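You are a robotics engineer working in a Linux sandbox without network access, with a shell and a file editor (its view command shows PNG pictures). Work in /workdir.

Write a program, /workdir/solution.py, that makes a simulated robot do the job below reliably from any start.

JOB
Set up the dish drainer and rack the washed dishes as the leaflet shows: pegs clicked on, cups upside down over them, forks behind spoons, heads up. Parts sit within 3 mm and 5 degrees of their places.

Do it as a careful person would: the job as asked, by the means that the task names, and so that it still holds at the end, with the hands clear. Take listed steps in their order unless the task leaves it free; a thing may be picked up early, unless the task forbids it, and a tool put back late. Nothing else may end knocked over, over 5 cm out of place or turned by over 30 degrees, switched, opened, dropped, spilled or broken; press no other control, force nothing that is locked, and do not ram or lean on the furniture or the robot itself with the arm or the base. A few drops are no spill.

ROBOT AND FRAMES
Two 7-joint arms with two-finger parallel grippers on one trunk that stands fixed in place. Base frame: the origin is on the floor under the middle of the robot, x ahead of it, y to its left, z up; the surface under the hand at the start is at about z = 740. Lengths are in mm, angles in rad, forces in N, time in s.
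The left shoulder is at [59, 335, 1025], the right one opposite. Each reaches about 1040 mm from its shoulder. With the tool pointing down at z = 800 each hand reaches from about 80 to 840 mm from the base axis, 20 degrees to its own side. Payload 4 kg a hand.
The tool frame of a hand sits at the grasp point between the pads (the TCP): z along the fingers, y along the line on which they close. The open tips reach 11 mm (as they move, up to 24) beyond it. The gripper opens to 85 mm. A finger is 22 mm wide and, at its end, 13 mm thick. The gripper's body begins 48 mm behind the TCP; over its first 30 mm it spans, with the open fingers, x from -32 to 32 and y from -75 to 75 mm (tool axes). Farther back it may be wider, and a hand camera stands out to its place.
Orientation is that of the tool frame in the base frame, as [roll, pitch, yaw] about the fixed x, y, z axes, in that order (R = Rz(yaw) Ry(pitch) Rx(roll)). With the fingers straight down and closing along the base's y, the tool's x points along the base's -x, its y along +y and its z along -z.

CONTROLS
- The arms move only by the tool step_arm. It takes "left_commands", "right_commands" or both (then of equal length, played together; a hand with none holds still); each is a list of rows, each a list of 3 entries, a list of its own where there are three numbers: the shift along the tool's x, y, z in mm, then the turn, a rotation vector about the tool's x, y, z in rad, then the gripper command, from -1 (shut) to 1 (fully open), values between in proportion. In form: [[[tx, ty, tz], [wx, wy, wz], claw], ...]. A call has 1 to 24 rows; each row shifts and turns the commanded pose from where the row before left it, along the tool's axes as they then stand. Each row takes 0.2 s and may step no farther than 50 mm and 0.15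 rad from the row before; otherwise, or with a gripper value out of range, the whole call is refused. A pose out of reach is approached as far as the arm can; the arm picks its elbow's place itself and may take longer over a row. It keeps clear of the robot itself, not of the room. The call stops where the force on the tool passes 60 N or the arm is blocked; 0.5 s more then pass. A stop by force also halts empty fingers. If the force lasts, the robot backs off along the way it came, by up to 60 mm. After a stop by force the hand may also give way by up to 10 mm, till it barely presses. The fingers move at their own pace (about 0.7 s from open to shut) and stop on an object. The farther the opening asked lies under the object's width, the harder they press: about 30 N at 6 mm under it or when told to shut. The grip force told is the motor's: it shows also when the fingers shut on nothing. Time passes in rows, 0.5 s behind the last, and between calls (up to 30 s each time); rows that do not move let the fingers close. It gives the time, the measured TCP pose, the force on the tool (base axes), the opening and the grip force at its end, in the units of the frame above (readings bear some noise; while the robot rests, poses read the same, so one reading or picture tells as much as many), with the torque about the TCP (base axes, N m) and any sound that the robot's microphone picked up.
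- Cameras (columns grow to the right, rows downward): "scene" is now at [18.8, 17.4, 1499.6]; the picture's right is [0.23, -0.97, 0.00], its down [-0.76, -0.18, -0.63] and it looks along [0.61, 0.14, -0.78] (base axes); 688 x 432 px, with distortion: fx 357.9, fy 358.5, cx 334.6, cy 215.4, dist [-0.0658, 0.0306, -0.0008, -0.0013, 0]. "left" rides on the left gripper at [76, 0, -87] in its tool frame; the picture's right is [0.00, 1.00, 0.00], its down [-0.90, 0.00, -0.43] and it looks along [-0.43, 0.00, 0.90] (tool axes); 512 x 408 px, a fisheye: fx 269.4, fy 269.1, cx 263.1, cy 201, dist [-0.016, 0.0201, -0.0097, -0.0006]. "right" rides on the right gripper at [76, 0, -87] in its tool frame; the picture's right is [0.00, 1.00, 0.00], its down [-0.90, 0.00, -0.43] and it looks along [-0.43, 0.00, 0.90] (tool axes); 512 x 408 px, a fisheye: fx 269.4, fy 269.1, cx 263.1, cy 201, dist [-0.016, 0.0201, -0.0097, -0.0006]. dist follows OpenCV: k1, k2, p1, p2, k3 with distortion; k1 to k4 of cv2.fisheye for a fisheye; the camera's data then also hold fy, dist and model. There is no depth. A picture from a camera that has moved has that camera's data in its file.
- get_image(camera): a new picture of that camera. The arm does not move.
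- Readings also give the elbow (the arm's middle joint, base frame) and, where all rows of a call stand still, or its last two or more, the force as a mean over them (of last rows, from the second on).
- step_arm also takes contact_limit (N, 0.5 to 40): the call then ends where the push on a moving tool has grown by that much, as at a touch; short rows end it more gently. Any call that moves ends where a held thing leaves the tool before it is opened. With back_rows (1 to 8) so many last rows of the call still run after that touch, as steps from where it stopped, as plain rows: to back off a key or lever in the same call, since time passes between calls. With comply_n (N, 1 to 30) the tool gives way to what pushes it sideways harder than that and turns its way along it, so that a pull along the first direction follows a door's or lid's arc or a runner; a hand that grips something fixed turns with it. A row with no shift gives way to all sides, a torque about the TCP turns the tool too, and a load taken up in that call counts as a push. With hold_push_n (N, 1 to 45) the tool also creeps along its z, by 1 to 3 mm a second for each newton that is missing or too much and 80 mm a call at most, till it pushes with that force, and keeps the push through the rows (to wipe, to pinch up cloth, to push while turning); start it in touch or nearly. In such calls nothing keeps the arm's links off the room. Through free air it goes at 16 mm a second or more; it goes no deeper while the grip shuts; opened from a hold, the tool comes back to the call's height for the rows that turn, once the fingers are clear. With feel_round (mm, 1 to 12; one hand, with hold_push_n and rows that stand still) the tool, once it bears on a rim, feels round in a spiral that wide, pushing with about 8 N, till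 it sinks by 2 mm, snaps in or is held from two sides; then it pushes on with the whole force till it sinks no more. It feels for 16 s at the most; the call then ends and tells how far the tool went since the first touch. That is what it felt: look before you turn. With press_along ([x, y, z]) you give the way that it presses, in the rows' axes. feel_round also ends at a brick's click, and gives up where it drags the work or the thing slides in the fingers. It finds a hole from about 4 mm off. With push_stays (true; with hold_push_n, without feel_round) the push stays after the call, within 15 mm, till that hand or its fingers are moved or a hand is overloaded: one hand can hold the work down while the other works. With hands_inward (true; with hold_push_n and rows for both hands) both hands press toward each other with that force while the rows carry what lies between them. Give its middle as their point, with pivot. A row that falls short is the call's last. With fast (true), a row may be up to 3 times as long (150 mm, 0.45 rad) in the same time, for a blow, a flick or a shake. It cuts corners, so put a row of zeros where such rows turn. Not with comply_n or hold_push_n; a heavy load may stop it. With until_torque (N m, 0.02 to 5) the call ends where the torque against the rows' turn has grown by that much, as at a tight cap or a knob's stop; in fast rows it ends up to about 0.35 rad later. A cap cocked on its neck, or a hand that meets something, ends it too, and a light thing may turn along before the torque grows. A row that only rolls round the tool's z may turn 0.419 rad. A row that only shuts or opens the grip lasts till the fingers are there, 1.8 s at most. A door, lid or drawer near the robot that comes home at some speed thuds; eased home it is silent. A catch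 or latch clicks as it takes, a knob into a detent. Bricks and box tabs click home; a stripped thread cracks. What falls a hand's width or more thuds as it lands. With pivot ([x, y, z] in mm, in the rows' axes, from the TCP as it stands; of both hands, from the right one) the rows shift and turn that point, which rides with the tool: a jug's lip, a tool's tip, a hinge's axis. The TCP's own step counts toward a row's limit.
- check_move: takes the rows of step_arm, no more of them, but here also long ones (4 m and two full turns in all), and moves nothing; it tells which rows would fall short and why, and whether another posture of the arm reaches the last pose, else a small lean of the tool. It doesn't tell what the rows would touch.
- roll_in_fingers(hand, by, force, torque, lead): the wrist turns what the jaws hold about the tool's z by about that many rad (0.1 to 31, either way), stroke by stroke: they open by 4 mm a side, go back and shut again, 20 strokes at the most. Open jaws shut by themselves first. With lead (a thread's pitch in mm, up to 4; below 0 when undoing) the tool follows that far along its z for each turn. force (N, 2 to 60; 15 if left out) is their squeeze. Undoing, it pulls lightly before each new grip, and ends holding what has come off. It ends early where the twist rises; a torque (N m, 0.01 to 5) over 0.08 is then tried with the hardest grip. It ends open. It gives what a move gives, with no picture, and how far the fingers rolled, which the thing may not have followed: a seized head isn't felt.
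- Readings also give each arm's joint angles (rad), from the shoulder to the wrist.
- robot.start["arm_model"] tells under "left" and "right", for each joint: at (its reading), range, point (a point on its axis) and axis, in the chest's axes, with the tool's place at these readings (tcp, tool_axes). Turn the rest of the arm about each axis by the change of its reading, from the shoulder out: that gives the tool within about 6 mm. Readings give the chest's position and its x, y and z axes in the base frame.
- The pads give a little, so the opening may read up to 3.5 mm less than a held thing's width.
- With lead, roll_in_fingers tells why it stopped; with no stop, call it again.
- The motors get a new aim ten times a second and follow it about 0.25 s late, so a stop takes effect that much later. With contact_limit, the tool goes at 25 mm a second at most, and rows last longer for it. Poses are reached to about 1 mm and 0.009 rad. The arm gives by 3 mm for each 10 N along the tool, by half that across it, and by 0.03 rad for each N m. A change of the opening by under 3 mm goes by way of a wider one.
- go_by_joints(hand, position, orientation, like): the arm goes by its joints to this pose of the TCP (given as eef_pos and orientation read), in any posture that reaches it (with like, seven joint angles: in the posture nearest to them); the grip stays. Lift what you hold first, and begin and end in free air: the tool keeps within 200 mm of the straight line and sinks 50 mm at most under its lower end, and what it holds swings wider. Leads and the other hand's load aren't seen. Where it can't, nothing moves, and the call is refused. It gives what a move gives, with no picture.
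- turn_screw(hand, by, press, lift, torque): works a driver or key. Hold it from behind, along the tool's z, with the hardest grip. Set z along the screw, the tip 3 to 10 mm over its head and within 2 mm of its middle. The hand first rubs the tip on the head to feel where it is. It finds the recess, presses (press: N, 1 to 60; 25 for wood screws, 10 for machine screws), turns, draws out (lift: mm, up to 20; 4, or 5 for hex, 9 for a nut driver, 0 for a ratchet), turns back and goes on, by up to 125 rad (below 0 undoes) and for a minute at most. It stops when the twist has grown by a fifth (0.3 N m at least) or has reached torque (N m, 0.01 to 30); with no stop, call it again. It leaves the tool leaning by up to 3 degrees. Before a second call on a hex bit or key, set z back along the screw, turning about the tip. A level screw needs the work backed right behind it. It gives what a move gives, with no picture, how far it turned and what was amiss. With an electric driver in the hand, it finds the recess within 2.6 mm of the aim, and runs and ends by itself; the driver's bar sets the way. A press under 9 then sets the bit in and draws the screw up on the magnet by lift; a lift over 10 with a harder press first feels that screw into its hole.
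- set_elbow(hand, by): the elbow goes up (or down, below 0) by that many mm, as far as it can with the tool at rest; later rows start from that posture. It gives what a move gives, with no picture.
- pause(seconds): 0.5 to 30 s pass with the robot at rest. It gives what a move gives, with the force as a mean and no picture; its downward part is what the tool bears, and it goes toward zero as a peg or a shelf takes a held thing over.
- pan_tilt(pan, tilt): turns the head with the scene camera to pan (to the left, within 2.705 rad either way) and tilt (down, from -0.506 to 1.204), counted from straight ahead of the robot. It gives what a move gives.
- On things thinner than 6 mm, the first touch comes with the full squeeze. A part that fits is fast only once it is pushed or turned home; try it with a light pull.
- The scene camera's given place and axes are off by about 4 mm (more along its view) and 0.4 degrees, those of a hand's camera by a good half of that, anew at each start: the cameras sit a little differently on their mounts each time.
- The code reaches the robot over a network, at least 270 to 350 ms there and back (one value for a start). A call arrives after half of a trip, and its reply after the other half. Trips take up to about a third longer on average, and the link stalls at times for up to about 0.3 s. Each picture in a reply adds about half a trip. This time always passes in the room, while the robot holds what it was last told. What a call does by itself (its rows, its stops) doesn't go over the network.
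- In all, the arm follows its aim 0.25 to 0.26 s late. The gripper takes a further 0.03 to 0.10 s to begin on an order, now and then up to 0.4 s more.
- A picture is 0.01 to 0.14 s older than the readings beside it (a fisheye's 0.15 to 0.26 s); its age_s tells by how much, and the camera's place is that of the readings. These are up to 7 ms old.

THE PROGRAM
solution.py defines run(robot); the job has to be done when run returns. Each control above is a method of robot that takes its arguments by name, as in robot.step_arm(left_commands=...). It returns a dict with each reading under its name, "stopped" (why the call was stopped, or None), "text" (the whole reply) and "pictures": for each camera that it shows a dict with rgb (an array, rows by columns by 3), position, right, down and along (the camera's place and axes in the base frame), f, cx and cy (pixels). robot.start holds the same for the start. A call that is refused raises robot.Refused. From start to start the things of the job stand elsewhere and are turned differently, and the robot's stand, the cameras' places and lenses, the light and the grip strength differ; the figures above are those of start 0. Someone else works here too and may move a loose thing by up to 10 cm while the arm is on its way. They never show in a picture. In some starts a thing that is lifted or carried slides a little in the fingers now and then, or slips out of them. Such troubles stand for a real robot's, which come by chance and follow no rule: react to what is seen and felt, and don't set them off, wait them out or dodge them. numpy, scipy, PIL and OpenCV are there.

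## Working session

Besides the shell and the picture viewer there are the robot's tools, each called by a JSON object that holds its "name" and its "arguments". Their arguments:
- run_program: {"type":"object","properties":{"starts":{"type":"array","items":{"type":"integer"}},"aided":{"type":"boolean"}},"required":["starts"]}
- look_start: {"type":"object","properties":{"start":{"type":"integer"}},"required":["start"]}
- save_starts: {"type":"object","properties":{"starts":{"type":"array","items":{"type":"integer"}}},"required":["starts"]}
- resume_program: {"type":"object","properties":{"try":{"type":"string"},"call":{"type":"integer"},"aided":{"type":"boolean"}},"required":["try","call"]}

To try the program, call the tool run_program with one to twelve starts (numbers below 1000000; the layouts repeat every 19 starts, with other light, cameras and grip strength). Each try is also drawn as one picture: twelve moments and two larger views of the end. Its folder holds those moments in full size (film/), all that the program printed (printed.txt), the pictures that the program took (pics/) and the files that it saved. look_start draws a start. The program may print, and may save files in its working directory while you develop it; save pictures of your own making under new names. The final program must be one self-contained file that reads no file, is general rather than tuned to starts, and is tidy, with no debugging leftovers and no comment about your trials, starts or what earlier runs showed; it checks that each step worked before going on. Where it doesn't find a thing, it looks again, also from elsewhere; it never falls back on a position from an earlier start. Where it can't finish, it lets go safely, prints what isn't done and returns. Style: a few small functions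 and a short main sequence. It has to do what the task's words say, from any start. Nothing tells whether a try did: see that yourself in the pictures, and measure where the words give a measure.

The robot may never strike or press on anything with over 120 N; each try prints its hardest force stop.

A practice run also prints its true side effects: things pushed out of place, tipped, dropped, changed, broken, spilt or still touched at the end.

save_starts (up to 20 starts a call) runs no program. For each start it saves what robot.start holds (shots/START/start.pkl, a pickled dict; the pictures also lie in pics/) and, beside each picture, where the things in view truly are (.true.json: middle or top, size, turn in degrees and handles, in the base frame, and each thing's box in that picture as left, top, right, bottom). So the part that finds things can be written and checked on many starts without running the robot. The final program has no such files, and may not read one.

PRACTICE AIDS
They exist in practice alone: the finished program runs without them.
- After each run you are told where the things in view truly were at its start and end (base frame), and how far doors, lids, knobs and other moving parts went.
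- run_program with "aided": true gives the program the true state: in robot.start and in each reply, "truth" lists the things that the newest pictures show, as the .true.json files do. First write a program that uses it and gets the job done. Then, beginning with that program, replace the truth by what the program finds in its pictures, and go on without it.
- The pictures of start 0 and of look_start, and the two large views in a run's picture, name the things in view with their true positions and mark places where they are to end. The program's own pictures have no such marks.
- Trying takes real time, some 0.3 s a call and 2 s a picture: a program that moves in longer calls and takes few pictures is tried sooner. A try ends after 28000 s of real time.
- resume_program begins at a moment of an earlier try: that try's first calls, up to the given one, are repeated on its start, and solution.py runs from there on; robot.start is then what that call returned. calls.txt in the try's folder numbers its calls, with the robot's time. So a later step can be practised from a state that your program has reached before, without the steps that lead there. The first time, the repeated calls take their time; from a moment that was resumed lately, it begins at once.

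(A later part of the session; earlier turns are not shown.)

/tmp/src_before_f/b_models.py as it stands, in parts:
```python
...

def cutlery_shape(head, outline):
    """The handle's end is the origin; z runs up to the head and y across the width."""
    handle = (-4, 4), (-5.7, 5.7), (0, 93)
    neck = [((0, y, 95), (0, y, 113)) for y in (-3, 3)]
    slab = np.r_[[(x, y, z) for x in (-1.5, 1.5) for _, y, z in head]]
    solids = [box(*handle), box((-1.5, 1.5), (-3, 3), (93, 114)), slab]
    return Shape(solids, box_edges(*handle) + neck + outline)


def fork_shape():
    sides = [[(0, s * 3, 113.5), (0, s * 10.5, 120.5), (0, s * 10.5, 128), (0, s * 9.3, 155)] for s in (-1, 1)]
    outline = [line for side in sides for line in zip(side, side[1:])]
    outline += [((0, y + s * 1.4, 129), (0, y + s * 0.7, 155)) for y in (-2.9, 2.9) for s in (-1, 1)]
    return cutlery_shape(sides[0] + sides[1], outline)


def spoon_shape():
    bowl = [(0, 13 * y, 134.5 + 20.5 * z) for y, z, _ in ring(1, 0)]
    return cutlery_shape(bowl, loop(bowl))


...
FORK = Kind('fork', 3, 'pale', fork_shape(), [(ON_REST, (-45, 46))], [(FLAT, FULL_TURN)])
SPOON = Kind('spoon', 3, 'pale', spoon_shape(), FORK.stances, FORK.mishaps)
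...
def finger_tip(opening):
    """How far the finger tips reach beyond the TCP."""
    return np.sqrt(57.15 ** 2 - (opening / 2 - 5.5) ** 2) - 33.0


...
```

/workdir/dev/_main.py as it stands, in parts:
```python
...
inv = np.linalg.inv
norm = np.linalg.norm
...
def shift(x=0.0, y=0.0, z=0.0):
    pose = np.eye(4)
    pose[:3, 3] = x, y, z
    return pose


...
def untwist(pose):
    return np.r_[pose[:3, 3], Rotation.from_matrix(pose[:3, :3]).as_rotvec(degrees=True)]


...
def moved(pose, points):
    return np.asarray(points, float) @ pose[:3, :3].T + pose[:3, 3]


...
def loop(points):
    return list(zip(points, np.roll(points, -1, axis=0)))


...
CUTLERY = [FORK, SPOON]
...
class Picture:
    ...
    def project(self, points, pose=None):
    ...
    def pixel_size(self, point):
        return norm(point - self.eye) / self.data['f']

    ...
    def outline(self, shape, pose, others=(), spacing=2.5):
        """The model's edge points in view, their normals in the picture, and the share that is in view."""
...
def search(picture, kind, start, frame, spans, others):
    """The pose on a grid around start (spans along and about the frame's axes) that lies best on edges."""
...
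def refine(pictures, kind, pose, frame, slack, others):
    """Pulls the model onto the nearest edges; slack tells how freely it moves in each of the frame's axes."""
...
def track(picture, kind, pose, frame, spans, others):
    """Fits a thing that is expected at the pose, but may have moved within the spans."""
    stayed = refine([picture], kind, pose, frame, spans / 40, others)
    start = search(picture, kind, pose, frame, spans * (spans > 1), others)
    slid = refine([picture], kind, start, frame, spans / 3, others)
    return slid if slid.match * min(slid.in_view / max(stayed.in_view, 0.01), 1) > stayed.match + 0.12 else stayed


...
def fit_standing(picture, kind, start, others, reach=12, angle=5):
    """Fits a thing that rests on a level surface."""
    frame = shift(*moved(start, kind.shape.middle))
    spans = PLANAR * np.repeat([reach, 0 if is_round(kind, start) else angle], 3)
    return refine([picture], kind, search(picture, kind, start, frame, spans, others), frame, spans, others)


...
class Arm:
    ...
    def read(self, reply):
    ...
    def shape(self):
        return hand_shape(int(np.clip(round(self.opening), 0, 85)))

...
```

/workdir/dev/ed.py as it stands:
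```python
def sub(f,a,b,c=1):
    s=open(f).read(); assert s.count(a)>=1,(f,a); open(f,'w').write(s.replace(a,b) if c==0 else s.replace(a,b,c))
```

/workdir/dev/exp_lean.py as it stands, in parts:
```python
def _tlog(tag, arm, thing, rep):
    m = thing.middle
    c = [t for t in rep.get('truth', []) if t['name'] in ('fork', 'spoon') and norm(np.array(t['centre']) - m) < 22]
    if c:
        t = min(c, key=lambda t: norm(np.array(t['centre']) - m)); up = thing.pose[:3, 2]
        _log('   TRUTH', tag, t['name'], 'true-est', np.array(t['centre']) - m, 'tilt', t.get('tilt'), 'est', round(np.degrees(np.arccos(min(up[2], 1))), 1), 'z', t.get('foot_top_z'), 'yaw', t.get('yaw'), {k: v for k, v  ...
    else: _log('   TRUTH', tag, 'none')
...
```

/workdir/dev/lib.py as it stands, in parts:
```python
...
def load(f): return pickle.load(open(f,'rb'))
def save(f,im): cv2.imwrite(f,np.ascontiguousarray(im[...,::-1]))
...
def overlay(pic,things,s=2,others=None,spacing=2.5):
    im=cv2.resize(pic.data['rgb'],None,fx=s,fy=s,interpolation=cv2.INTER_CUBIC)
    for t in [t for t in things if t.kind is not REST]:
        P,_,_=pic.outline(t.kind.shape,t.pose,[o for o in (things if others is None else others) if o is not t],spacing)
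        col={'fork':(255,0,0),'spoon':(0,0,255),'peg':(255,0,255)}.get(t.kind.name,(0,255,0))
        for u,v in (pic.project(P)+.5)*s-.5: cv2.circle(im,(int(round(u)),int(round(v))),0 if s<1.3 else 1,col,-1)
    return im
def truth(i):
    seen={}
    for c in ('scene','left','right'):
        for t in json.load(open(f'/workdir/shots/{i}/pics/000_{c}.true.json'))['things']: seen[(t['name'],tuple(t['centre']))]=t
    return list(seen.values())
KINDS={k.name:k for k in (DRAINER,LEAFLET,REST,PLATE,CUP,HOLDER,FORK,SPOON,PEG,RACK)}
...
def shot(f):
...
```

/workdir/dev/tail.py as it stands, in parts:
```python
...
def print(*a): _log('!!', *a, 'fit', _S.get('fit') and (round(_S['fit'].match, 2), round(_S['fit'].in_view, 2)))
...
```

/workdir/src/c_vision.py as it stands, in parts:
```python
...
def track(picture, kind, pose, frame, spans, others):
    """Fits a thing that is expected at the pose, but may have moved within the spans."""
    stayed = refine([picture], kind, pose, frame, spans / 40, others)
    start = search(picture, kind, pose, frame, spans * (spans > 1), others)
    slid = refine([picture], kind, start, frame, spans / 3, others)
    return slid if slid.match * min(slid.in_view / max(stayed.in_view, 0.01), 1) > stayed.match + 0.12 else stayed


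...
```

```bash
cd /workdir; for s in 39 40 44 45; do echo "== $s"; grep -E 'TRUTH|seat T|load|!!' runs/036_start$s/log.txt | sed 's/-0\. /0 /g; s/  */ /g; s/TRUTH //; s/true-est//; s/yaw.*} F/F/; s/match.*//; s/ [0-9]*s\]/]/' | cut -c1-120 | tail -n +4 | awk '/load \[ ?0\.? 0\.? 0\.? 0\.? 0\.? -?0\.? ?\]/{next} 1' | head -48; done
```

```text
== 39
[83] before fit fork  [-3.2 -0.3 0.5] tilt 90 est 90.0 z [795.0, 803.0] F [ 0.8 0.1 -1.3] 11.8
[88] before fit fork  [-1.7 0 -1.6] tilt 26 est 26.0 z [852.0, 997.0] F [-0.1 0.6 0. ] 11.8
[94] above fork  [-0.9 -0.2 -2.6] tilt 0 est 0.4 z [767.0, 922.0] F [0.1 1.3 0.2] 11.8
[98] seat True calls 4 to [-0.6 0.8 3. ] 0.3deg F [-0.2 -0.2 1.1]
[99] seated fork  [-0.4 -0.4 -2.6] tilt 1 est 0.3 z [752.0, 907.0] F [-0.2 -0.2 1.1] 11.8
[103] opened fork  [-1.4 -0.4 -2.6] tilt 0 est 0.3 z [752.0, 907.0] F [ 0.1 -0.2 -0.2] 17.9
[105] backed fork  [-1.4 -0.4 -2.6] tilt 0 est 0.3 z [752.0, 907.0] F [-1. 0. 0.3] 17.9
[120] before fit fork  [-3.2 -0.2 -0.6] tilt 90 est 90.0 z [793.0, 801.0] F [-0.2 -0.3 0.7] 12.0
[125] before fit fork  [-0.7 -0.1 -2.4] tilt 26 est 25.9 z [852.0, 997.0] F [ 0.4 0.3 -0.1] 12.0
[131] above fork  [ 0.3 -0.3 -1.9] tilt 0 est 0.2 z [766.0, 921.0] F [ 0.4 -0.1 -0.2] 12.0
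[133] seat True calls 2 to [1.6 1.3 3.3] 0.2deg F [-0.4 -0.7 1.8]
[134] seated fork  [ 0.7 -0.6 -2.9] tilt 1 est 0.1 z [752.0, 907.0] F [-0.4 -0.7 1.8] 12.0
[138] opened fork  [-0.3 -0.6 -2.9] tilt 0 est 0.1 z [752.0, 907.0] F [-0.5 0.1 -0.4] 17.7
[140] backed fork  [-0.3 -0.6 -2.9] tilt 0 est 0.1 z [752.0, 907.0] F [-1. 0.2 0.5] 17.7
[158] before fit fork  [ 0.6 0.2 -0.9] tilt 90 est 90.6 z [794.0, 802.0] F [-0.2 0. -0.7] 11.7
[158] load [-1. 0 -0.4 -0.1 1.9 -0.1] 
[163] before fit fork  [1.6 0.3 0.8] tilt 27 est 25.9 z [854.0, 998.0] F [-0.5 -0.6 -0.1] 11.7
[169] above fork  [1.1 0.3 1.3] tilt 2 est 0.0 z [770.0, 925.0] F [-0.4 -0.5 -0.5] 11.7
[171] seat True calls 2 to [-0.2 0.8 -0.3] 0.1deg F [-0.5 -0.1 1.6]
[172] seated fork  [0.8 0. 1.8] tilt 2 est 0.0 z [752.0, 907.0] F [-0.5 -0.1 1.6] 11.7
[176] opened fork  [-2.2 -1. 0.8] tilt 0 est 0.0 z [752.0, 907.0] F [ 0.3 0.2 -0.5] 17.6
[178] backed fork  [-2.2 -1. 0.8] tilt 0 est 0.0 z [752.0, 907.0] F [0.5 0. 0.6] 17.6
[193] before fit spoon  [-1.4 -0.2 -0.7] tilt 90 est 90.0 z [794.0, 802.0] F [ 0. -0.5 0.1] 11.9
[193] load [-0.1 0. 0 0 0.1 0 ] 
[198] before fit spoon  [-0.2 0.2 -0.4] tilt 26 est 26.0 z [854.0, 999.0] F [-0.8 0. -1.3] 11.9
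[204] above spoon  [ 0.2 -0.3 -0.8] tilt 0 est 0.0 z [769.0, 924.0] F [-0.7 0.5 0.1] 11.9
[208] seat True calls 4 to [-0.1 1.6 1.5] 0.2deg F [-0.3 -0.1 1. ]
[209] seated spoon  [-0.3 0.3 0 ] tilt 1 est 0.2 z [752.0, 907.0] F [-0.3 -0.1 1. ] 11.9
[213] opened spoon  [ 8.7 0.3 -1. ] tilt 8 est 0.2 z [752.0, 906.0] F [-0.1 -0.1 -0.2] 17.6
[215] backed spoon  [ 8.7 0.3 -1. ] tilt 8 est 0.2 z [752.0, 906.0] F [ 0.7 -0.7 0.3] 17.6
[230] before fit spoon  [-0.8 -0.3 -0.7] tilt 90 est 90.0 z [793.0, 801.0] F [0.3 0.3 0.4] 12.2
[230] load [-0.6 0 0.9 0 0.3 -0.1] 
[235] before fit spoon  [-1. 0.3 -0.2] tilt 26 est 25.8 z [853.0, 999.0] F [ 0.2 -0.4 0.5] 12.2
[241] above spoon  [-0.1 -0.3 0.5] tilt 0 est 0.4 z [769.0, 924.0] F [ 0.2 0.8 -0.2] 12.2
[243] seat True calls 2 to [1.4 1.2 1. ] 0.1deg F [-1.1 0. 0.5]
[244] seated spoon  [-0.4 0. 0.6] tilt 1 est 0.1 z [752.0, 907.0] F [-1.1 0. 0.5] 12.2
[248] opened spoon  [-9.4 -1. -0.4] tilt 6 est 0.1 z [752.0, 907.0] F [ 0.3 -0.2 1.1] 17.5
[250] backed spoon  [-9.4 -1. -0.4] tilt 6 est 0.1 z [752.0, 907.0] F [-0.8 0.2 0.5] 17.5
[266] before fit none
[266] load [-1.3 0. -0.2 0 0.7 0 ] 
[271] before fit none
[277] above none
[281] seat True calls 4 to [-0.3 0. 2.6] 0.2deg F [-0.4 -1. 1.3]
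[282] seated none
[286] opened none
[288] backed none
== 40
[85] before fit fork  [-2.9 0.5 0.2] tilt 90 est 90.0 z [794.0, 801.0] F [-0.5 -0.4 -0.2] 11.9
[90] before fit fork  [-1.9 0.6 -1.7] tilt 26 est 25.6 z [851.0, 996.0] F [-0.4 -0.9 0.4] 11.9
[96] above fork  [-0.8 0.2 -2.7] tilt 0 est 0.1 z [766.0, 921.0] F [ 0.3 -0.3 -0.4] 11.9
[98] seat True calls 2 to [0.9 0.6 3.8] 0.2deg F [-0.4 0.5 -0.2]
[99] seated fork  [-1.8 -0.2 -2.4] tilt 1 est 0.1 z [752.0, 907.0] F [-0.4 0.5 -0.2] 11.9
[103] opened fork  [-2.8 -0.2 -3.4] tilt 0 est 0.1 z [752.0, 907.0] F [-0.2 0.3 0.3] 18.1
[105] backed fork  [-2.8 -0.2 -3.4] tilt 0 est 0.1 z [752.0, 907.0] F [0.4 0.4 0.5] 18.1
[121] before fit fork  [-2.3 0.5 -0.7] tilt 90 est 90.1 z [794.0, 801.0] F [ 1. 0.1 -0.1] 11.8
[126] before fit fork  [-2. 0.6 -1.9] tilt 26 est 25.9 z [851.0, 997.0] F [-0.4 -0.4 -0.2] 11.8
[132] above fork  [-1.1 -0.4 -2.5] tilt 0 est 0.3 z [766.0, 921.0] F [-0.5 -0.6 -0.2] 11.8
[134] seat True calls 2 to [ 0.6 -0.6 3.8] 0.1deg F [-0.3 0.1 0.9]
[135] seated fork  [-1.3 0.1 -3.3] tilt 1 est 0.1 z [752.0, 907.0] F [-0.3 0.1 0.9] 11.8
[139] opened fork  [-11.3 0.1 -3.3] tilt 7 est 0.1 z [752.0, 907.0] F [ 0.2 0.3 -0.2] 18.1
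[141] backed fork  [-11.3 0.1 -3.3] tilt 7 est 0.1 z [752.0, 907.0] F [ 0. -0.8 0.6] 18.1
[157] before fit fork  [ 3.4 -0.1 -0.5] tilt 90 est 90.0 z [793.0, 801.0] F [0.1 0.3 0.4] 11.8
[162] before fit fork  [ 0.8 -0.1 3.3] tilt 26 est 26.2 z [857.0, 1001.0] F [-0.1 0.2 -0.3] 11.8
[168] above fork  [-1.4 0 3.5] tilt 0 est 0.2 z [772.0, 927.0] F [ 0. -0.5 -0.2] 11.8
[171] seat True calls 3 to [ 0.4 0.4 -2. ] 0.3deg F [-0.6 1.4 1.7]
[172] seated fork  [-0.7 0 2.6] tilt 0 est 0.2 z [752.0, 907.0] F [-0.6 1.4 1.7] 11.8
[176] opened fork  [ 6.3 0 2.6] tilt 6 est 0.2 z [752.0, 907.0] F [-0.1 -0.4 -0.5] 18.0
[178] backed fork  [ 6.3 0 2.6] tilt 6 est 0.2 z [752.0, 907.0] F [-1.1 0.6 -1.1] 18.0
[194] before fit spoon  [-0.2 0 -0.8] tilt 90 est 90.4 z [793.0, 802.0] F [-0.5 -0.3 -0.1] 12.0
[194] load [0 0 0 0. 0.1 0. ] 
[199] before fit spoon  [-1.1 0.6 -0.3] tilt 26 est 26.0 z [853.0, 998.0] F [ 1.4 -0.1 -0.4] 12.0
[205] above spoon  [-1. 0.1 -1.1] tilt 0 est 0.1 z [768.0, 923.0] F [-0.5 0. -0.3] 12.0
[208] seat True calls 3 to [0.1 0.5 1.8] 0.4deg F [-1.5 -0.5 0.4]
[209] seated spoon  [-0.5 0.2 -0.4] tilt 1 est 0.3 z [752.0, 907.0] F [-1.5 -0.5 0.4] 12.0
[213] opened spoon  [-1.5 0.2 -0.4] tilt 0 est 0.3 z [752.0, 907.0] F [-0.5 -0.3 0.4] 18.1
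[215] backed spoon  [-1.5 0.2 -0.4] tilt 0 est 0.3 z [752.0, 907.0] F [-0.6 1.1 -0.1] 18.1
[230] before fit spoon  [-0.4 -0.2 0.2] tilt 90 est 90.3 z [793.0, 802.0] F [ 0.4 -0.2 0.1] 11.9
[230] load [-0.1 0 0 0. 0.1 0. ] 
[235] before fit spoon  [-1.3 -0.2 -0.5] tilt 26 est 26.1 z [853.0, 999.0] F [ 0.3 0.6 -0.3] 11.9
[235] load [0 0. 0. 0 0.1 0 ] 
[241] above spoon  [-0.5 0.2 -0.7] tilt 0 est 0.3 z [768.0, 923.0] F [-0.4 0.6 -0.5] 11.9
[244] seat True calls 3 to [0.4 0.3 2.1] 0.3deg F [-0.7 -0.1 1. ]
[245] seated spoon  [-0.6 0.5 -0.7] tilt 0 est 0.3 z [752.0, 907.0] F [-0.7 -0.1 1. ] 11.9
[249] opened spoon  [-1.6 -0.5 -0.7] tilt 0 est 0.3 z [752.0, 907.0] F [-0.2 0.3 0.2] 17.7
[251] backed spoon  [-1.6 -0.5 -0.7] tilt 0 est 0.3 z [752.0, 907.0] F [-0.5 0.9 1.1] 17.7
[266] before fit none
[266] load [-0.1 0. 0 0 0.1 0 ] 
[271] before fit none
[271] load [0 0. 0. 0 0.1 0 ] 
[277] above none
[281] seat True calls 4 to [ 0.2 -0.1 2.1] 0.4deg F [-0.5 -0.3 0.9]
[282] seated none
[286] opened none
[288] backed none
== 44
[77] before fit fork  [-3.2 0. -0.5] tilt 90 est 90.3 z [794.0, 802.0] F [ 0.4 -0.4 -0.3] 11.9
[82] before fit fork  [-0.6 0.4 -2.9] tilt 26 est 26.0 z [850.0, 995.0] F [ 0.5 0.1 -0.1] 11.9
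[82] load [-1. 0.1 1.9 0 0.6 0 ] 
[88] above fork  [-0.3 -0.4 -1.9] tilt 0 est 0.3 z [768.0, 923.0] F [ 0.2 -0.5 -0.6] 11.9
[92] seat True calls 4 to [1. 0.5 1.9] 0.7deg F [0.2 0.9 0.7]
[93] seated fork  [-1. 0.1 -1.7] tilt 0 est 0.6 z [752.0, 907.0] F [0.2 0.9 0.7] 11.9
[97] opened fork  [-1. 0.1 -1.7] tilt 0 est 0.6 z [752.0, 907.0] F [ 0.3 -0.4 1.1] 18.2
[99] backed fork  [-1. 0.1 -1.7] tilt 0 est 0.6 z [752.0, 907.0] F [-0.1 0. 0. ] 18.2
[116] before fit fork  [-4. -0.3 -0.3] tilt 90 est 89.9 z [794.0, 802.0] F [-0.2 0.1 0.5] 12.0
[121] before fit fork  [-0.8 0.2 -3.2] tilt 26 est 26.1 z [851.0, 996.0] F [-0.1 -0.2 0.8] 12.0
[127] above fork  [ 1.1 0.5 -3. ] tilt 1 est 0.4 z [766.0, 921.0] F [-0.8 -0.1 0. ] 12.0
[131] seat True calls 4 to [-0.5 -0.1 3.7] 0.2deg F [-0.6 0.1 0.3]
[132] seated fork  [ 0.6 0.4 -3.2] tilt 0 est 0.1 z [752.0, 907.0] F [-0.6 0.1 0.3] 12.0
[136] opened fork  [-0.4 0.4 -3.2] tilt 0 est 0.1 z [752.0, 907.0] F [ 0.1 0.5 -0.2] 17.8
[138] backed fork  [-0.4 0.4 -3.2] tilt 0 est 0.1 z [752.0, 907.0] F [ 0. -0.5 0. ] 17.8
[153] before fit fork  [-3.7 -0.7 0.1] tilt 90 est 90.0 z [794.0, 801.0] F [0.4 0.4 0.2] 11.8
[158] before fit fork  [-0.8 0. -1.6] tilt 26 est 26.0 z [851.0, 996.0] F [ 0.1 -0.1 -0.3] 11.8
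[164] above fork  [ 0.1 -0.2 -2.1] tilt 0 est 0.3 z [766.0, 922.0] F [0.8 0. 0.1] 11.8
[166] seat True calls 2 to [0.4 0.5 3.2] 0.2deg F [0.8 0.3 0.5]
[167] seated fork  [ 0.1 0.1 -1.8] tilt 1 est 0.2 z [752.0, 907.0] F [0.8 0.3 0.5] 11.8
[171] opened fork  [-0.9 -0.9 -2.8] tilt 0 est 0.2 z [752.0, 907.0] F [ 0.9 -0.5 0.1] 18.0
[173] backed fork  [-0.9 -0.9 -2.8] tilt 0 est 0.2 z [752.0, 907.0] F [ 0.2 1.3 -0.7] 18.0
[188] before fit none
[193] before fit none
[199] above none
[201] seat True calls 2 to [0. 0.3 1.4] 0.2deg F [0. 0.4 0.3]
[202] seated none
[206] opened none
[208] backed none
[223] before fit spoon  [-1. -0.7 0.1] tilt 90 est 90.0 z [794.0, 802.0] F [ 0.2 -0.3 -0.6] 12.1
[228] before fit spoon  [ 0.5 0.2 -0.3] tilt 26 est 26.0 z [852.0, 998.0] F [-0.3 0.2 0.7] 12.1
[234] above spoon  [ 0.7 0.3 -0.8] tilt 0 est 0.1 z [768.0, 923.0] F [-0.5 -0.4 1. ] 12.1
[238] seat True calls 4 to [ 0.2 -0.2 1.7] 0.4deg F [ 0.8 -0.1 0.7]
[239] seated spoon  [ 0.2 0.1 -0.2] tilt 1 est 0.3 z [752.0, 907.0] F [ 0.8 -0.1 0.7] 12.1
[243] opened spoon  [ 9.2 -0.9 -1.2] tilt 8 est 0.3 z [752.0, 906.0] F [-0.2 0. 0.8] 18.1
[245] backed spoon  [ 9.2 -0.9 -1.2] tilt 8 est 0.3 z [752.0, 906.0] F [ 0.2 -0.3 -0.2] 18.1
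[261] before fit spoon  [-1.1 0.2 0.2] tilt 90 est 90.0 z [794.0, 802.0] F [ 0.1 1.2 -0.8] 11.9
[266] before fit spoon  [ 0.2 0.1 -0.2] tilt 27 est 26.5 z [854.0, 999.0] F [ 0.1 -0.3 -0.3] 11.9
[266] load [ 0.7 0. -0.2 0. 0.3 0.1] 
[272] above spoon  [ 0.5 0.5 -1. ] tilt 1 est 0.1 z [767.0, 923.0] F [-0.8 0.4 -0.6] 11.9
[276] seat True calls 4 to [0.8 0.2 2.4] 0.4deg F [-0.3 -0.1 1.9]
[277] seated spoon  [ 0.2 -0.4 -0.9] tilt 1 est 0.4 z [752.0, 907.0] F [-0.3 -0.1 1.9] 11.9
[281] opened spoon  [ 8.2 0.6 -1.9] tilt 8 est 0.4 z [752.0, 907.0] F [ 0.8 0.4 -0.4] 17.9
[283] backed spoon  [ 8.2 0.6 -1.9] tilt 8 est 0.4 z [752.0, 907.0] F [-0.1 0.2 -0.4] 17.9
== 45
[84] before fit fork  [-2.5 -0.6 -0.6] tilt 90 est 90.3 z [794.0, 802.0] F [ 0.1 -0.3 -0.2] 12.1
[89] before fit fork  [-0.4 0. -1.9] tilt 26 est 25.9 z [852.0, 997.0] F [ 0.3 0.2 -0.5] 12.1
[95] above fork  [-0.1 -0.4 -2.2] tilt 0 est 0.4 z [767.0, 922.0] F [0.2 0.4 0.5] 12.1
[98] seat True calls 3 to [0.4 1. 3.1] 0.2deg F [-0.1 0.4 -0.1]
[99] seated fork  [-0.5 -0.6 -2.6] tilt 0 est 0.2 z [752.0, 907.0] F [-0.1 0.4 -0.1] 12.1
[103] opened fork  [ 7.5 -0.6 -2.6] tilt 6 est 0.2 z [752.0, 907.0] F [ 1. -0.6 0. ] 17.5
[105] backed fork  [ 7.5 -0.6 -2.6] tilt 6 est 0.2 z [752.0, 907.0] F [ 0. 0.5 -0.1] 17.5
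[123] before fit fork  [-1.8 0.3 -0.7] tilt 90 est 90.0 z [793.0, 801.0] F [ 0. -0.3 0.1] 12.1
[123] load [-2. 0. 3.4 0. -0.8 0. ] 
[128] before fit fork  [-1.1 -0.2 2.4] tilt 25 est 25.9 z [855.0, 1001.0] F [ 0.7 -0.2 -1.1] 12.1
[134] above fork  [-2.5 -0.3 1.7] tilt 1 est 0.3 z [771.0, 926.0] F [0.1 0.1 0.2] 12.1
[136] seat True calls 2 to [ 0.2 -0.5 -0.1] 0.4deg F [0.4 0.2 1.2]
[137] seated fork  [-3. 0.1 0.7] tilt 0 est 0.2 z [752.0, 907.0] F [0.4 0.2 1.2] 12.1
[141] opened fork  [-3. -0.9 0.7] tilt 0 est 0.2 z [752.0, 907.0] F [ 0. 0.6 -0.4] 17.7
[143] backed fork  [-3. -0.9 0.7] tilt 0 est 0.2 z [752.0, 907.0] F [-0.7 -0.7 1. ] 17.7
[158] before fit fork  [-2.7 -0.2 -0.9] tilt 90 est 90.0 z [794.0, 801.0] F [-0.7 0.9 0.7] 12.0
[158] load [-2.1 0. 3.8 0. -1. 0. ] 
[163] before fit fork  [-1.4 0. 2.2] tilt 25 est 26.1 z [855.0, 1001.0] F [-0.4 -0.4 -0.7] 12.0
[169] above fork  [-2.1 0.4 1.4] tilt 1 est 0.2 z [769.0, 924.0] F [ 0.1 0. -1.3] 12.0
[173] seat True calls 4 to [ 0. -0.1 -0.3] 0.4deg F [0.4 0.4 1.5]
[174] seated fork  [-2.1 0 0.6] tilt 1 est 0.4 z [752.0, 907.0] F [0.4 0.4 1.5] 12.0
[178] opened fork  [-1.1 0 0.6] tilt 0 est 0.4 z [752.0, 907.0] F [ 0.6 0.1 -0.7] 18.2
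[180] backed fork  [-1.1 0 0.6] tilt 0 est 0.4 z [752.0, 907.0] F [ 0.1 -0.3 0.4] 18.2
[195] before fit spoon  [-0.7 -0.1 -0.6] tilt 90 est 90.3 z [794.0, 802.0] F [ 0.3 -0.1 -0.3] 12.0
[200] before fit spoon  [-0.4 -0.3 -1. ] tilt 26 est 25.9 z [851.0, 997.0] F [-0.6 0.3 -0.7] 12.0
[206] above spoon  [ 0.1 -0.4 -0.5] tilt 0 est 0.2 z [767.0, 922.0] F [ 0. -0.6 -0.4] 12.0
[210] seat True calls 4 to [ 0.7 0 1.9] 0.4deg F [0.4 0.1 0. ]
[211] seated spoon  [-0.2 -0.4 -0.5] tilt 0 est 0.3 z [752.0, 907.0] F [0.4 0.1 0. ] 12.0
[215] opened spoon  [-9.2 0.6 -1.5] tilt 7 est 0.3 z [752.0, 907.0] F [0.5 0.3 0.1] 17.3
[217] backed spoon  [-9.2 0.6 -1.5] tilt 7 est 0.3 z [752.0, 907.0] F [0.3 0.1 0. ] 17.3
[232] before fit spoon  [-1.1 -0.6 -0.6] tilt 90 est 90.0 z [794.0, 803.0] F [-0.1 -1. 0.1] 11.9
[232] load [0 0. 0 0 0.1 0 ] 
[239] before fit spoon  [-0.4 -0.1 -0.6] tilt 26 est 25.8 z [852.0, 998.0] F [ 0.6 -0.1 -0.1] 11.9
[245] above spoon  [ 0. -0.7 -0.4] tilt 0 est 0.4 z [768.0, 924.0] F [ 0.2 -0.3 -0.2] 11.9
[247] seat True calls 2 to [0.7 0.3 1.8] 0.2deg F [-0.7 -0.3 1.1]
[248] seated spoon  [-0.1 -0.5 -0.3] tilt 0 est 0.2 z [752.0, 907.0] F [-0.7 -0.3 1.1] 11.9
[252] opened spoon  [-9.1 -0.5 -1.3] tilt 6 est 0.2 z [752.0, 907.0] F [-0.1 0.1 -0.9] 17.5
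[254] backed spoon  [-9.1 -0.5 -1.3] tilt 6 est 0.2 z [752.0, 907.0] F [ 0.4 -0.4 -1.1] 17.5
[270] before fit none
[276] before fit none
[282] above none
[284] seat True calls 2 to [0.4 0.2 2. ] 0.2deg F [0.2 0.7 0.5]
[285] seated none
[289] opened none
[291] backed none
```

```bash
cd /workdir && cat > /tmp/t11.py <<'E'
import sys; sys.path.insert(0,'/workdir/dev')
from lib import *
ims=[]
def crop(f,dz,dx=0,which=None,box=None):
    p=shot(f); t=p.load or min([t for t in p.things if t.kind in CUTLERY],key=lambda t:norm(t.middle-which))
    t.pose=t.pose@shift(dx,0,dz)
    if which is not None: t.pose=shift(*(which-t.middle))@t.pose
    s=5; im=overlay(p,[t],s,spacing=2)
    px=p.project(moved(t.pose,t.kind.shape.corners)); c=(px.min(0)+px.max(0))/2*s
    im=cv2.getRectSubPix(im,(360,1000),tuple(c)); ims.append(im)
crop('runs/036_start44/p0077.pkl',-3.2)
crop('runs/036_start44/p0158.pkl',-2.4)
fs=[f for f in sorted(glob.glob('runs/036_start44/p0*.pkl')) if load(f)['where'][0]=='inspect']
print(fs)
crop(fs[2],0,which=np.array([506,-258,758.])); crop(fs[3],0,which=np.array([506,-258,758.]))
save('out/a.png',np.hstack(ims))
E
python /tmp/t11.py
```

```text
['runs/036_start44/p0040.pkl', 'runs/036_start44/p0042.pkl', 'runs/036_start44/p0067.pkl', 'runs/036_start44/p0069.pkl', 'runs/036_start44/p0105.pkl', 'runs/036_start44/p0107.pkl', 'runs/036_start44/p0144.pkl', 'runs/036_start44/p0146.pkl', 'runs/036_start44/p0179.pkl', 'runs/036_start44/p0181.pkl', 'runs/036_start44/p0214.pkl', 'runs/036_start44/p0216.pkl', 'runs/036_start44/p0251.pkl', 'runs/036_start44/p0253.pkl']
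```

View /workdir/out/a.png

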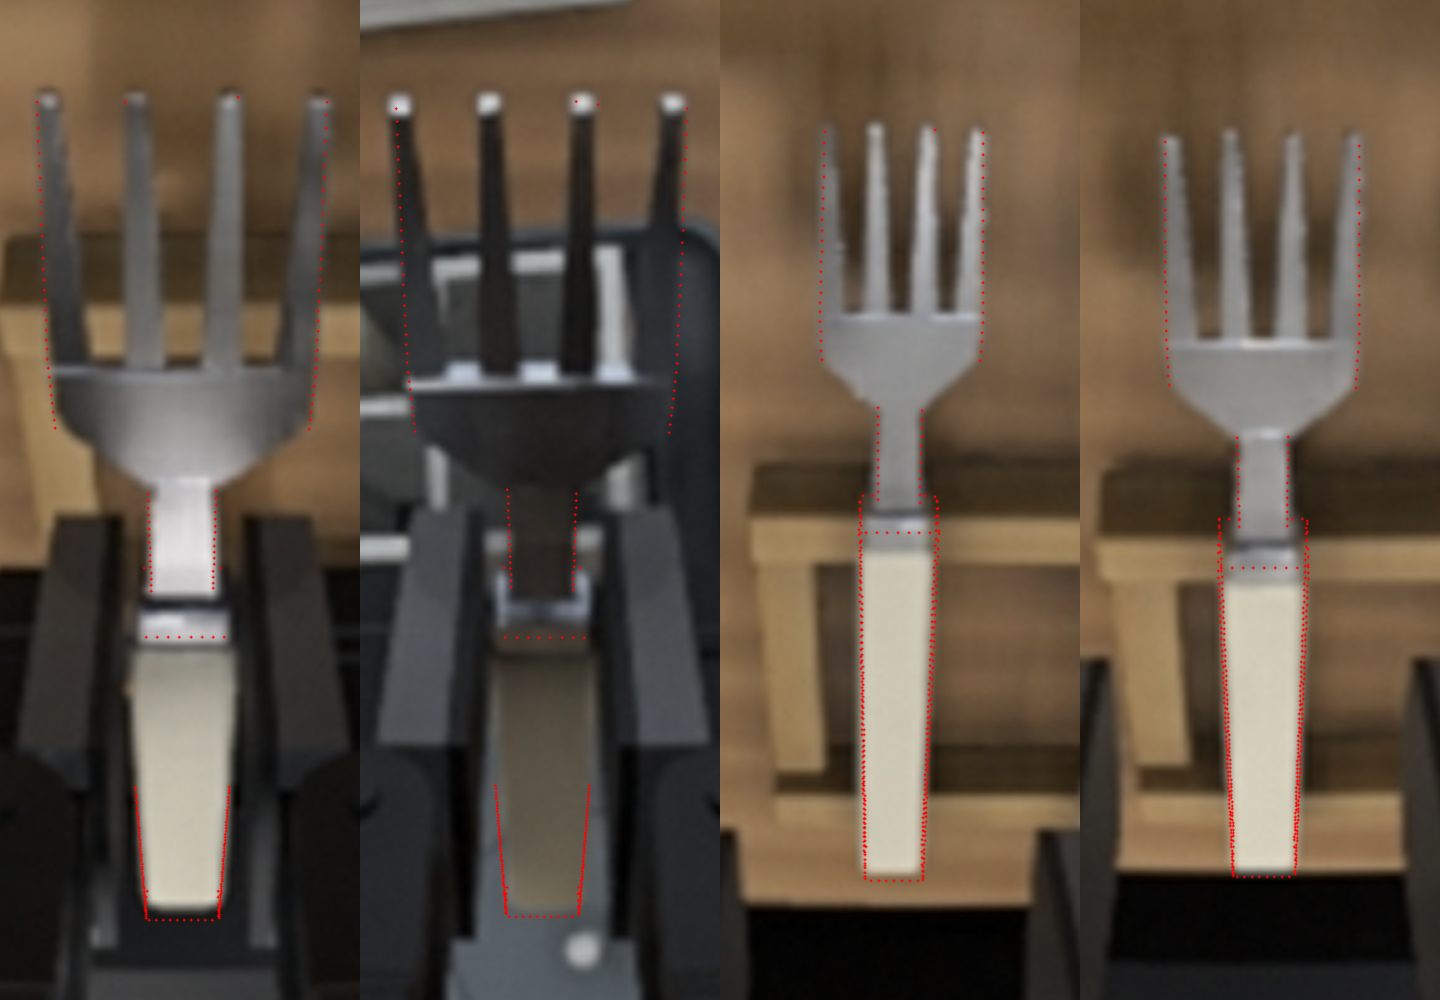

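```bash
cd /workdir && cat > /tmp/t12.py <<'E'
import sys,re; sys.path.insert(0,'/workdir/dev')
from lib import *
R={}
for s,lay in ((39,1),(40,2),(44,6),(45,7)):
    T=[t for t in truth(lay) if t['name'] in('fork','spoon')]
    log=open(f'runs/036_start{s}/log.txt').read()
    for f in sorted(glob.glob(f'runs/036_start{s}/p0*.pkl')):
        d=load(f); w=d['where']
        if w[0] in('inspect','look_at') and d['side']=='right':
            p=shot(f)
            for t in p.things:
                if t.kind in CUTLERY and not t.placed and p.pixel_size(t.middle)<1.3:
                    tr=min(T,key=lambda x:norm(x['centre']-t.middle))
                    if norm(tr['centre']-t.middle)>12: continue
                    o=[x for x in p.things if x is not t]; k=KINDS[tr['name']]
                    if p.outline(k.shape,t.pose,o)[2]<0.55: continue
                    a,b=(fit_standing(p,kk,t.pose,o,14,8) for kk in (k,FORK if k is SPOON else SPOON))
                    e=(moved(a.pose,k.shape.middle)-tr['centre'])@a.pose[:3,:3]
                    R.setdefault('rest '+k.name,[]).append([e[2],e[1],a.match,a.match-b.match])
        m=re.search(r'\[%d \d+s\] +TRUTH before fit (\w+) true-est \[(.*?)\] tilt (\d+) est (\S+)'%int(f[-8:-4]),log)
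        if m:
            p=shot(f); t=p.load; o=[x for x in p.things if x is not t]; c=t.middle+np.array(m[2].split(),float)
            pads=d['tool']@shift(z=finger_tip(11.4)-5); st=shift(*(c-t.middle))@t.pose
            for dz in (0,4):
              a=track(p,t.kind,st@shift(z=dz),pads,np.array([9,.5,9,.5,12,.5]),o); v=untwist(inv(st@shift(z=77.5))@a.pose@shift(z=77.5))
              b=refine([p],FORK if t.kind is SPOON else SPOON,a.pose,shift(*c),np.ones(6),o)
              R.setdefault(f'hand{dz} '+t.kind.name,[]).append([v[2],v[0],v[4],a.match,a.match-b.match])
for k,v in sorted(R.items()): v=np.array(v); print(k,len(v),'mean',v.mean(0),'sd',v.std(0),'min',v.min(0),'max',v.max(0))
E
python /tmp/t12.py
python - <<'E'
import sys; sys.path.insert(0,'dev')
from ed import sub
sub('src/b_models.py','''def cutlery_shape(head, outline):
    """The handle's end is the origin; z runs up to the head and y across the width."""''','''def cutlery_shape(head, outline, depth):
    """The handle's end is the origin; z runs up to the head and y across the width."""''')
sub('src/b_models.py','for x in (-1.5, 1.5) for _, y, z in head]]','for x in (-depth / 2, depth / 2) for _, y, z in head]]')
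sub('src/b_models.py','''    outline += [((0, y + s * 1.4, 129), (0, y + s * 0.7, 155)) for y in (-2.9, 2.9) for s in (-1, 1)]
    return cutlery_shape(sides[0] + sides[1], outline)''','''    for y in (-5.85, 0, 5.85):
        gap_corners = [(0, y - 2.2, 155), (0, y - 1.4, 128), (0, y + 1.4, 128), (0, y + 2.2, 155)]
        outline += zip(gap_corners, gap_corners[1:])
    return cutlery_shape(sides[0] + sides[1], outline, 0.6)''')
sub('src/b_models.py','cutlery_shape(bowl, loop(bowl))','cutlery_shape(bowl, loop(bowl), 3)')
E
echo NEW; python /tmp/t12.py; python /tmp/t11.py >/dev/null
```

```text
hand0 fork 24 mean [-0.29  0.67 -0.08  0.75  0.06] sd [1.11 1.13 0.62 0.1  0.09] min [-3.96 -0.87 -1.83  0.49 -0.08] max [0.92 3.99 1.56 0.94 0.22]
hand0 spoon 16 mean [ 0.25  0.02 -0.15  0.73  0.07] sd [0.58 0.63 0.26 0.13 0.09] min [-0.43 -1.81 -0.87  0.51 -0.11] max [1.64 1.72 0.02 0.96 0.23]
hand4 fork 24 mean [ 1.12  0.64 -0.08  0.77  0.08] sd [2.39 1.3  0.75 0.11 0.09] min [-3.74 -1.7  -1.83  0.42 -0.15] max [4.   4.38 1.58 0.98 0.21]
hand4 spoon 16 mean [ 2.27 -0.38 -0.38  0.75  0.09] sd [1.42 0.61 0.33 0.16 0.12] min [-0.11 -1.89 -0.95  0.47 -0.1 ] max [4.01 0.24 0.02 0.96 0.24]
rest fork 54 mean [1.25 0.08 0.82 0.08] sd [1.46 0.56 0.08 0.04] min [-4.12 -1.38  0.63 -0.04] max [3.49 1.5  0.98 0.14]
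rest spoon 70 mean [ 0.86 -0.47  0.77  0.1 ] sd [0.39 0.83 0.08 0.03] min [-0.25 -3.38  0.58  0.02] max [1.76 1.21 0.96 0.18]
NEW
hand0 fork 24 mean [-1.42  0.72 -0.26  0.74  0.06] sd [2.02 1.36 0.7  0.11 0.13] min [-7.48 -1.02 -1.3   0.52 -0.2 ] max [0.87 4.86 1.68 0.92 0.21]
hand0 spoon 16 mean [ 0.25  0.02 -0.15  0.73  0.3 ] sd [0.58 0.63 0.26 0.13 0.1 ] min [-0.43 -1.81 -0.87  0.51  0.14] max [1.64 1.72 0.02 0.96 0.46]
hand4 fork 24 mean [-1.07  0.58 -0.74  0.77  0.08] sd [2.08 1.41 1.02 0.14 0.15] min [-7.62 -1.48 -4.24  0.35 -0.34] max [4.   4.93 1.76 0.95 0.26]
hand4 spoon 16 mean [ 2.27 -0.38 -0.38  0.75  0.32] sd [1.42 0.61 0.33 0.16 0.11] min [-0.11 -1.89 -0.95  0.47  0.15] max [4.01 0.24 0.02 0.96 0.47]
rest fork 59 mean [-0.18 -0.02  0.86  0.13] sd [1.08 0.53 0.07 0.08] min [-5.82 -1.68  0.6  -0.12] max [2.32 1.4  0.99 0.39]
rest spoon 70 mean [ 0.86 -0.47  0.77  0.25] sd [0.39 0.83 0.08 0.04] min [-0.25 -3.38  0.58  0.15] max [1.76 1.21 0.96 0.35]
```

View /workdir/out/a.png

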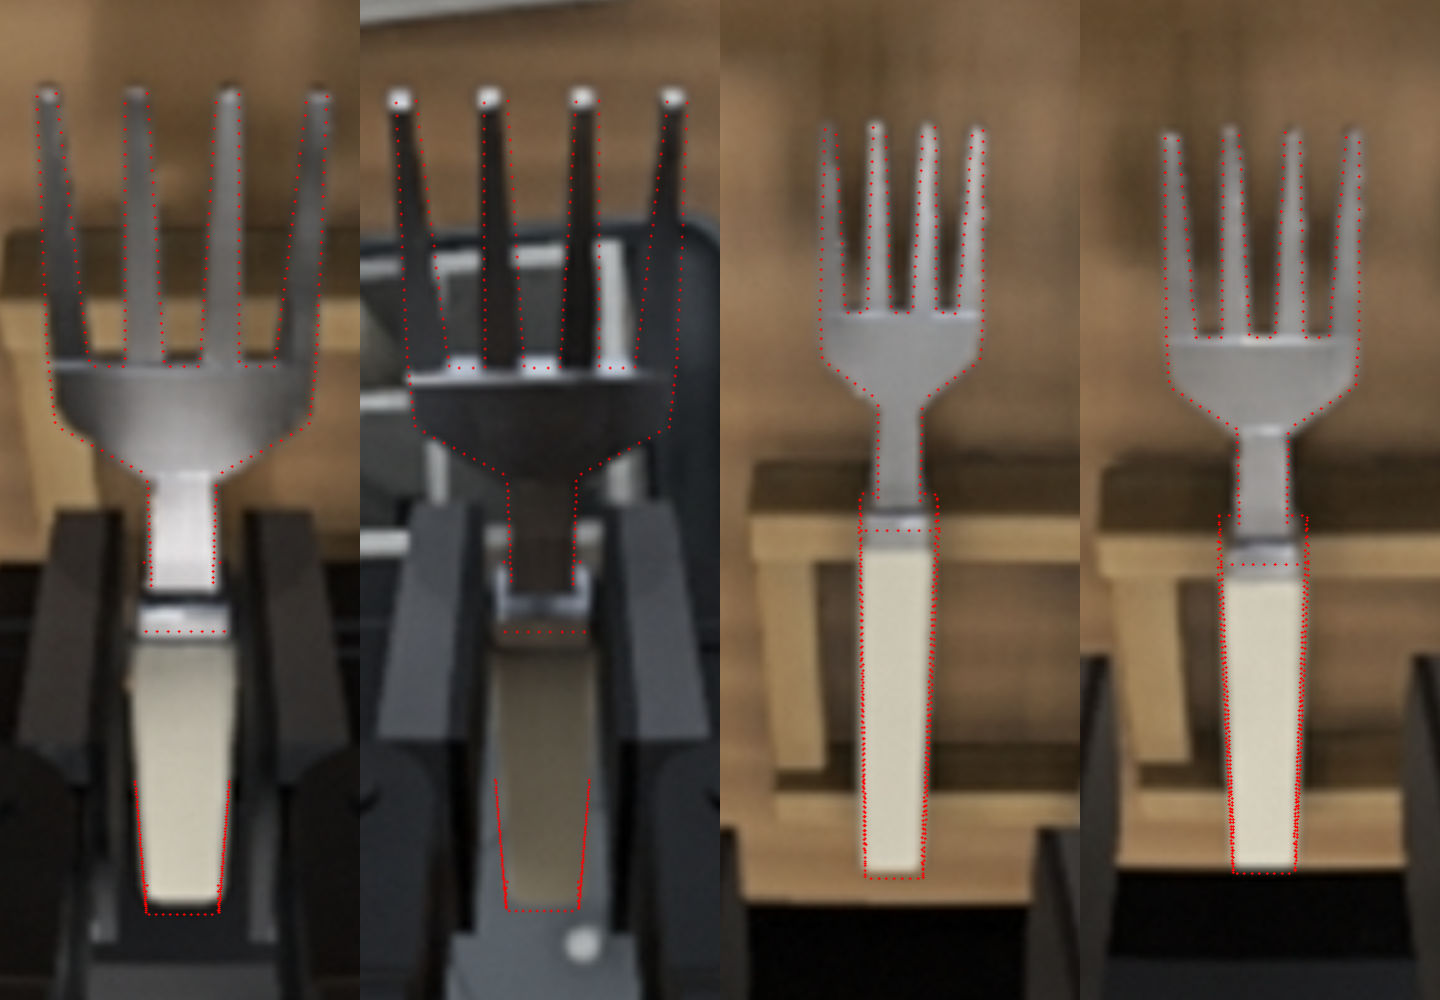

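```bash
cd /workdir && python - <<'E'
import sys; sys.path.insert(0,'dev')
from ed import sub
sub('src/c_vision.py','stayed = refine([picture], kind, pose, frame, spans / 40, others)','stayed = refine([picture], kind, pose, frame, spans / np.where(spans > 1, 40, 3), others)')
sub('/tmp/t12.py','st=shift(*(c-t.middle))@t.pose','st=t.pose@shift(z=(c-t.middle)@t.pose[:3,2])')
sub('/tmp/t12.py',"f'hand{dz} '","f'hand{dz} '+m[3][0]")
E
python /tmp/t12.py
cat > /tmp/t13.py <<'E'
import sys,re; sys.path.insert(0,'/workdir/dev')
from lib import *
for run in sys.argv[1:]:
    lay=int(run.split('start')[1])%19; R={}
    T=[t for t in truth(lay) if t['name'] in('fork','spoon')]
    for f in sorted(glob.glob(f'runs/{run}/p0*.pkl')):
        d=load(f); w=d['where']
        if w[0] in('inspect','look_at') and d['side']=='right':
            p=shot(f)
            for t in p.things:
                if t.kind in CUTLERY and not t.placed and p.pixel_size(t.middle)<2:
                    tr=min(T,key=lambda x:norm(x['centre']-t.middle))
                    if norm(tr['centre']-t.middle)>12: continue
                    o=[x for x in p.things if x is not t]; k=KINDS[tr['name']]
                    if p.outline(k.shape,t.pose,o)[2]<0.55: continue
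                    a,b=(fit_standing(p,kk,t.pose,o,14,8) for kk in (k,FORK if k is SPOON else SPOON))
                    R.setdefault(k.name,[]).append((p.pixel_size(t.middle),a.match,a.match-b.match))
    for k,v in R.items(): print(run,k,len(v),'mean %.2f %.2f'%tuple(np.mean(v,0)[1:]),'worst',[f'g{g:.1f} m{m:.2f} {d:+.2f}' for g,m,d in sorted(v,key=lambda x:x[2])[:4]],flush=True)
E
python /tmp/t13.py 030_start22 030_start9 030_start16 027_start0 034_start39 034_start40 034_start44 034_start45 033_start32 033_start27
```

```text
hand0 2fork 12 mean [-0.39 -0.2  -0.27  0.78  0.13] sd [0.87 0.46 0.57 0.04 0.05] min [-2.48 -1.34 -1.62  0.7   0.01] max [0.01 0.02 0.03 0.83 0.23]
hand0 2spoon 8 mean [ 0.22  0.   -0.19  0.72  0.31] sd [0.5  0.09 0.29 0.06 0.05] min [-0.02 -0.24 -0.84  0.63  0.25] max [ 1.53  0.1  -0.    0.83  0.39]
hand0 9fork 12 mean [-0.   -0.   -0.02  0.79  0.09] sd [0.01 0.01 0.01 0.13 0.13] min [-0.01 -0.01 -0.04  0.53 -0.18] max [0.01 0.01 0.   0.93 0.24]
hand0 9spoon 8 mean [ 0.55 -0.14 -0.17  0.83  0.35] sd [0.92 0.28 0.27 0.11 0.09] min [-0.01 -0.72 -0.67  0.58  0.17] max [2.21 0.03 0.01 0.94 0.48]
hand4 2fork 12 mean [-0.98  0.11 -0.84  0.83  0.17] sd [1.54 0.84 0.57 0.05 0.06] min [-2.24 -1.44 -1.71  0.7   0.02] max [3.99 1.34 0.51 0.89 0.25]
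hand4 2spoon 8 mean [ 1.09  0.05 -0.52  0.77  0.36] sd [0.62 0.47 0.18 0.06 0.03] min [ 0.16 -1.07 -0.71  0.67  0.29] max [ 2.36  0.51 -0.21  0.86  0.4 ]
hand4 9fork 12 mean [ 1.61  0.02 -0.3   0.78  0.07] sd [2.21 0.74 0.37 0.15 0.14] min [-2.69 -0.71 -0.87  0.49 -0.19] max [4.   2.18 0.32 0.95 0.24]
hand4 9spoon 8 mean [ 1.77 -0.43 -0.54  0.86  0.39] sd [1.06 0.49 0.28 0.13 0.1 ] min [ 0.07 -1.05 -0.82  0.61  0.2 ] max [4.   0.49 0.02 0.97 0.48]
rest fork 59 mean [-0.18 -0.02  0.86  0.13] sd [1.08 0.53 0.07 0.08] min [-5.82 -1.68  0.6  -0.12] max [2.32 1.4  0.99 0.39]
rest spoon 70 mean [ 0.86 -0.47  0.77  0.25] sd [0.39 0.83 0.08 0.04] min [-0.25 -3.38  0.58  0.15] max [1.76 1.21 0.96 0.35]
030_start22 spoon 18 mean 0.79 0.25 worst ['g1.4 m0.79 +0.20', 'g0.8 m0.74 +0.21', 'g0.9 m0.80 +0.23', 'g0.8 m0.71 +0.23']
030_start22 fork 16 mean 0.89 0.15 worst ['g0.9 m0.83 +0.12', 'g1.1 m0.94 +0.12', 'g1.1 m0.99 +0.12', 'g0.9 m0.88 +0.12']
030_start9 fork 17 mean 0.87 0.16 worst ['g0.9 m0.88 +0.11', 'g0.9 m0.80 +0.11', 'g1.1 m0.94 +0.12', 'g1.0 m0.84 +0.12']
030_start9 spoon 17 mean 0.79 0.25 worst ['g0.8 m0.68 +0.20', 'g0.8 m0.79 +0.20', 'g1.1 m0.96 +0.23', 'g0.8 m0.87 +0.24']
030_start16 fork 12 mean 0.86 0.15 worst ['g0.8 m0.67 -0.06', 'g0.9 m0.86 +0.08', 'g0.9 m0.85 +0.09', 'g1.0 m0.86 +0.13']
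030_start16 spoon 19 mean 0.76 0.24 worst ['g0.8 m0.70 +0.16', 'g0.9 m0.73 +0.18', 'g1.0 m0.78 +0.21', 'g0.9 m0.76 +0.21']
027_start0 fork 16 mean 0.89 0.15 worst ['g1.0 m0.83 +0.09', 'g1.4 m0.95 +0.11', 'g0.9 m0.89 +0.12', 'g1.1 m0.93 +0.12']
027_start0 spoon 19 mean 0.79 0.25 worst ['g0.9 m0.72 +0.16', 'g1.0 m0.76 +0.19', 'g0.8 m0.72 +0.20', 'g0.8 m0.68 +0.22']
034_start39 fork 17 mean 0.87 0.12 worst ['g0.9 m0.70 -0.09', 'g1.3 m0.67 -0.02', 'g1.0 m0.87 +0.09', 'g1.1 m0.97 +0.09']
034_start39 spoon 21 mean 0.76 0.24 worst ['g1.4 m0.73 +0.15', 'g1.4 m0.73 +0.17', 'g1.3 m0.74 +0.18', 'g1.2 m0.65 +0.20']
034_start40 spoon 20 mean 0.76 0.25 worst ['g0.8 m0.66 +0.14', 'g0.8 m0.68 +0.19', 'g1.4 m0.82 +0.19', 'g1.1 m0.75 +0.20']
034_start40 fork 15 mean 0.83 0.11 worst ['g0.9 m0.68 -0.05', 'g1.0 m0.75 -0.00', 'g0.8 m0.69 +0.02', 'g1.1 m0.89 +0.05']
034_start44 fork 15 mean 0.85 0.11 worst ['g1.3 m0.57 -0.14', 'g1.1 m0.73 -0.07', 'g1.1 m0.97 +0.08', 'g0.9 m0.83 +0.08']
034_start44 spoon 16 mean 0.76 0.27 worst ['g0.7 m0.71 +0.20', 'g1.2 m0.71 +0.21', 'g0.8 m0.68 +0.22', 'g0.9 m0.78 +0.23']
034_start45 fork 18 mean 0.86 0.14 worst ['g0.7 m0.72 +0.07', 'g0.9 m0.87 +0.08', 'g1.0 m0.87 +0.09', 'g0.8 m0.78 +0.10']
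034_start45 spoon 21 mean 0.78 0.21 worst ['g1.0 m0.73 +0.00', 'g0.8 m0.67 +0.00', 'g0.9 m0.71 +0.00', 'g0.9 m0.72 +0.02']
033_start32 fork 50 mean 0.74 0.02 worst ['g1.5 m0.27 -0.48', 'g1.5 m0.26 -0.45', 'g0.8 m0.63 -0.23', 'g0.7 m0.62 -0.22']
033_start32 spoon 54 mean 0.75 0.19 worst ['g1.6 m0.57 +0.02', 'g0.9 m0.45 +0.02', 'g1.3 m0.57 +0.07', 'g1.6 m0.61 +0.07']
033_start27 fork 36 mean 0.84 0.12 worst ['g1.7 m0.60 -0.13', 'g1.5 m0.54 -0.08', 'g1.5 m0.59 -0.03', 'g1.4 m0.62 +0.02']
033_start27 spoon 41 mean 0.79 0.25 worst ['g1.6 m0.71 +0.11', 'g1.6 m0.77 +0.15', 'g1.5 m0.72 +0.18', 'g1.4 m0.69 +0.18']
```

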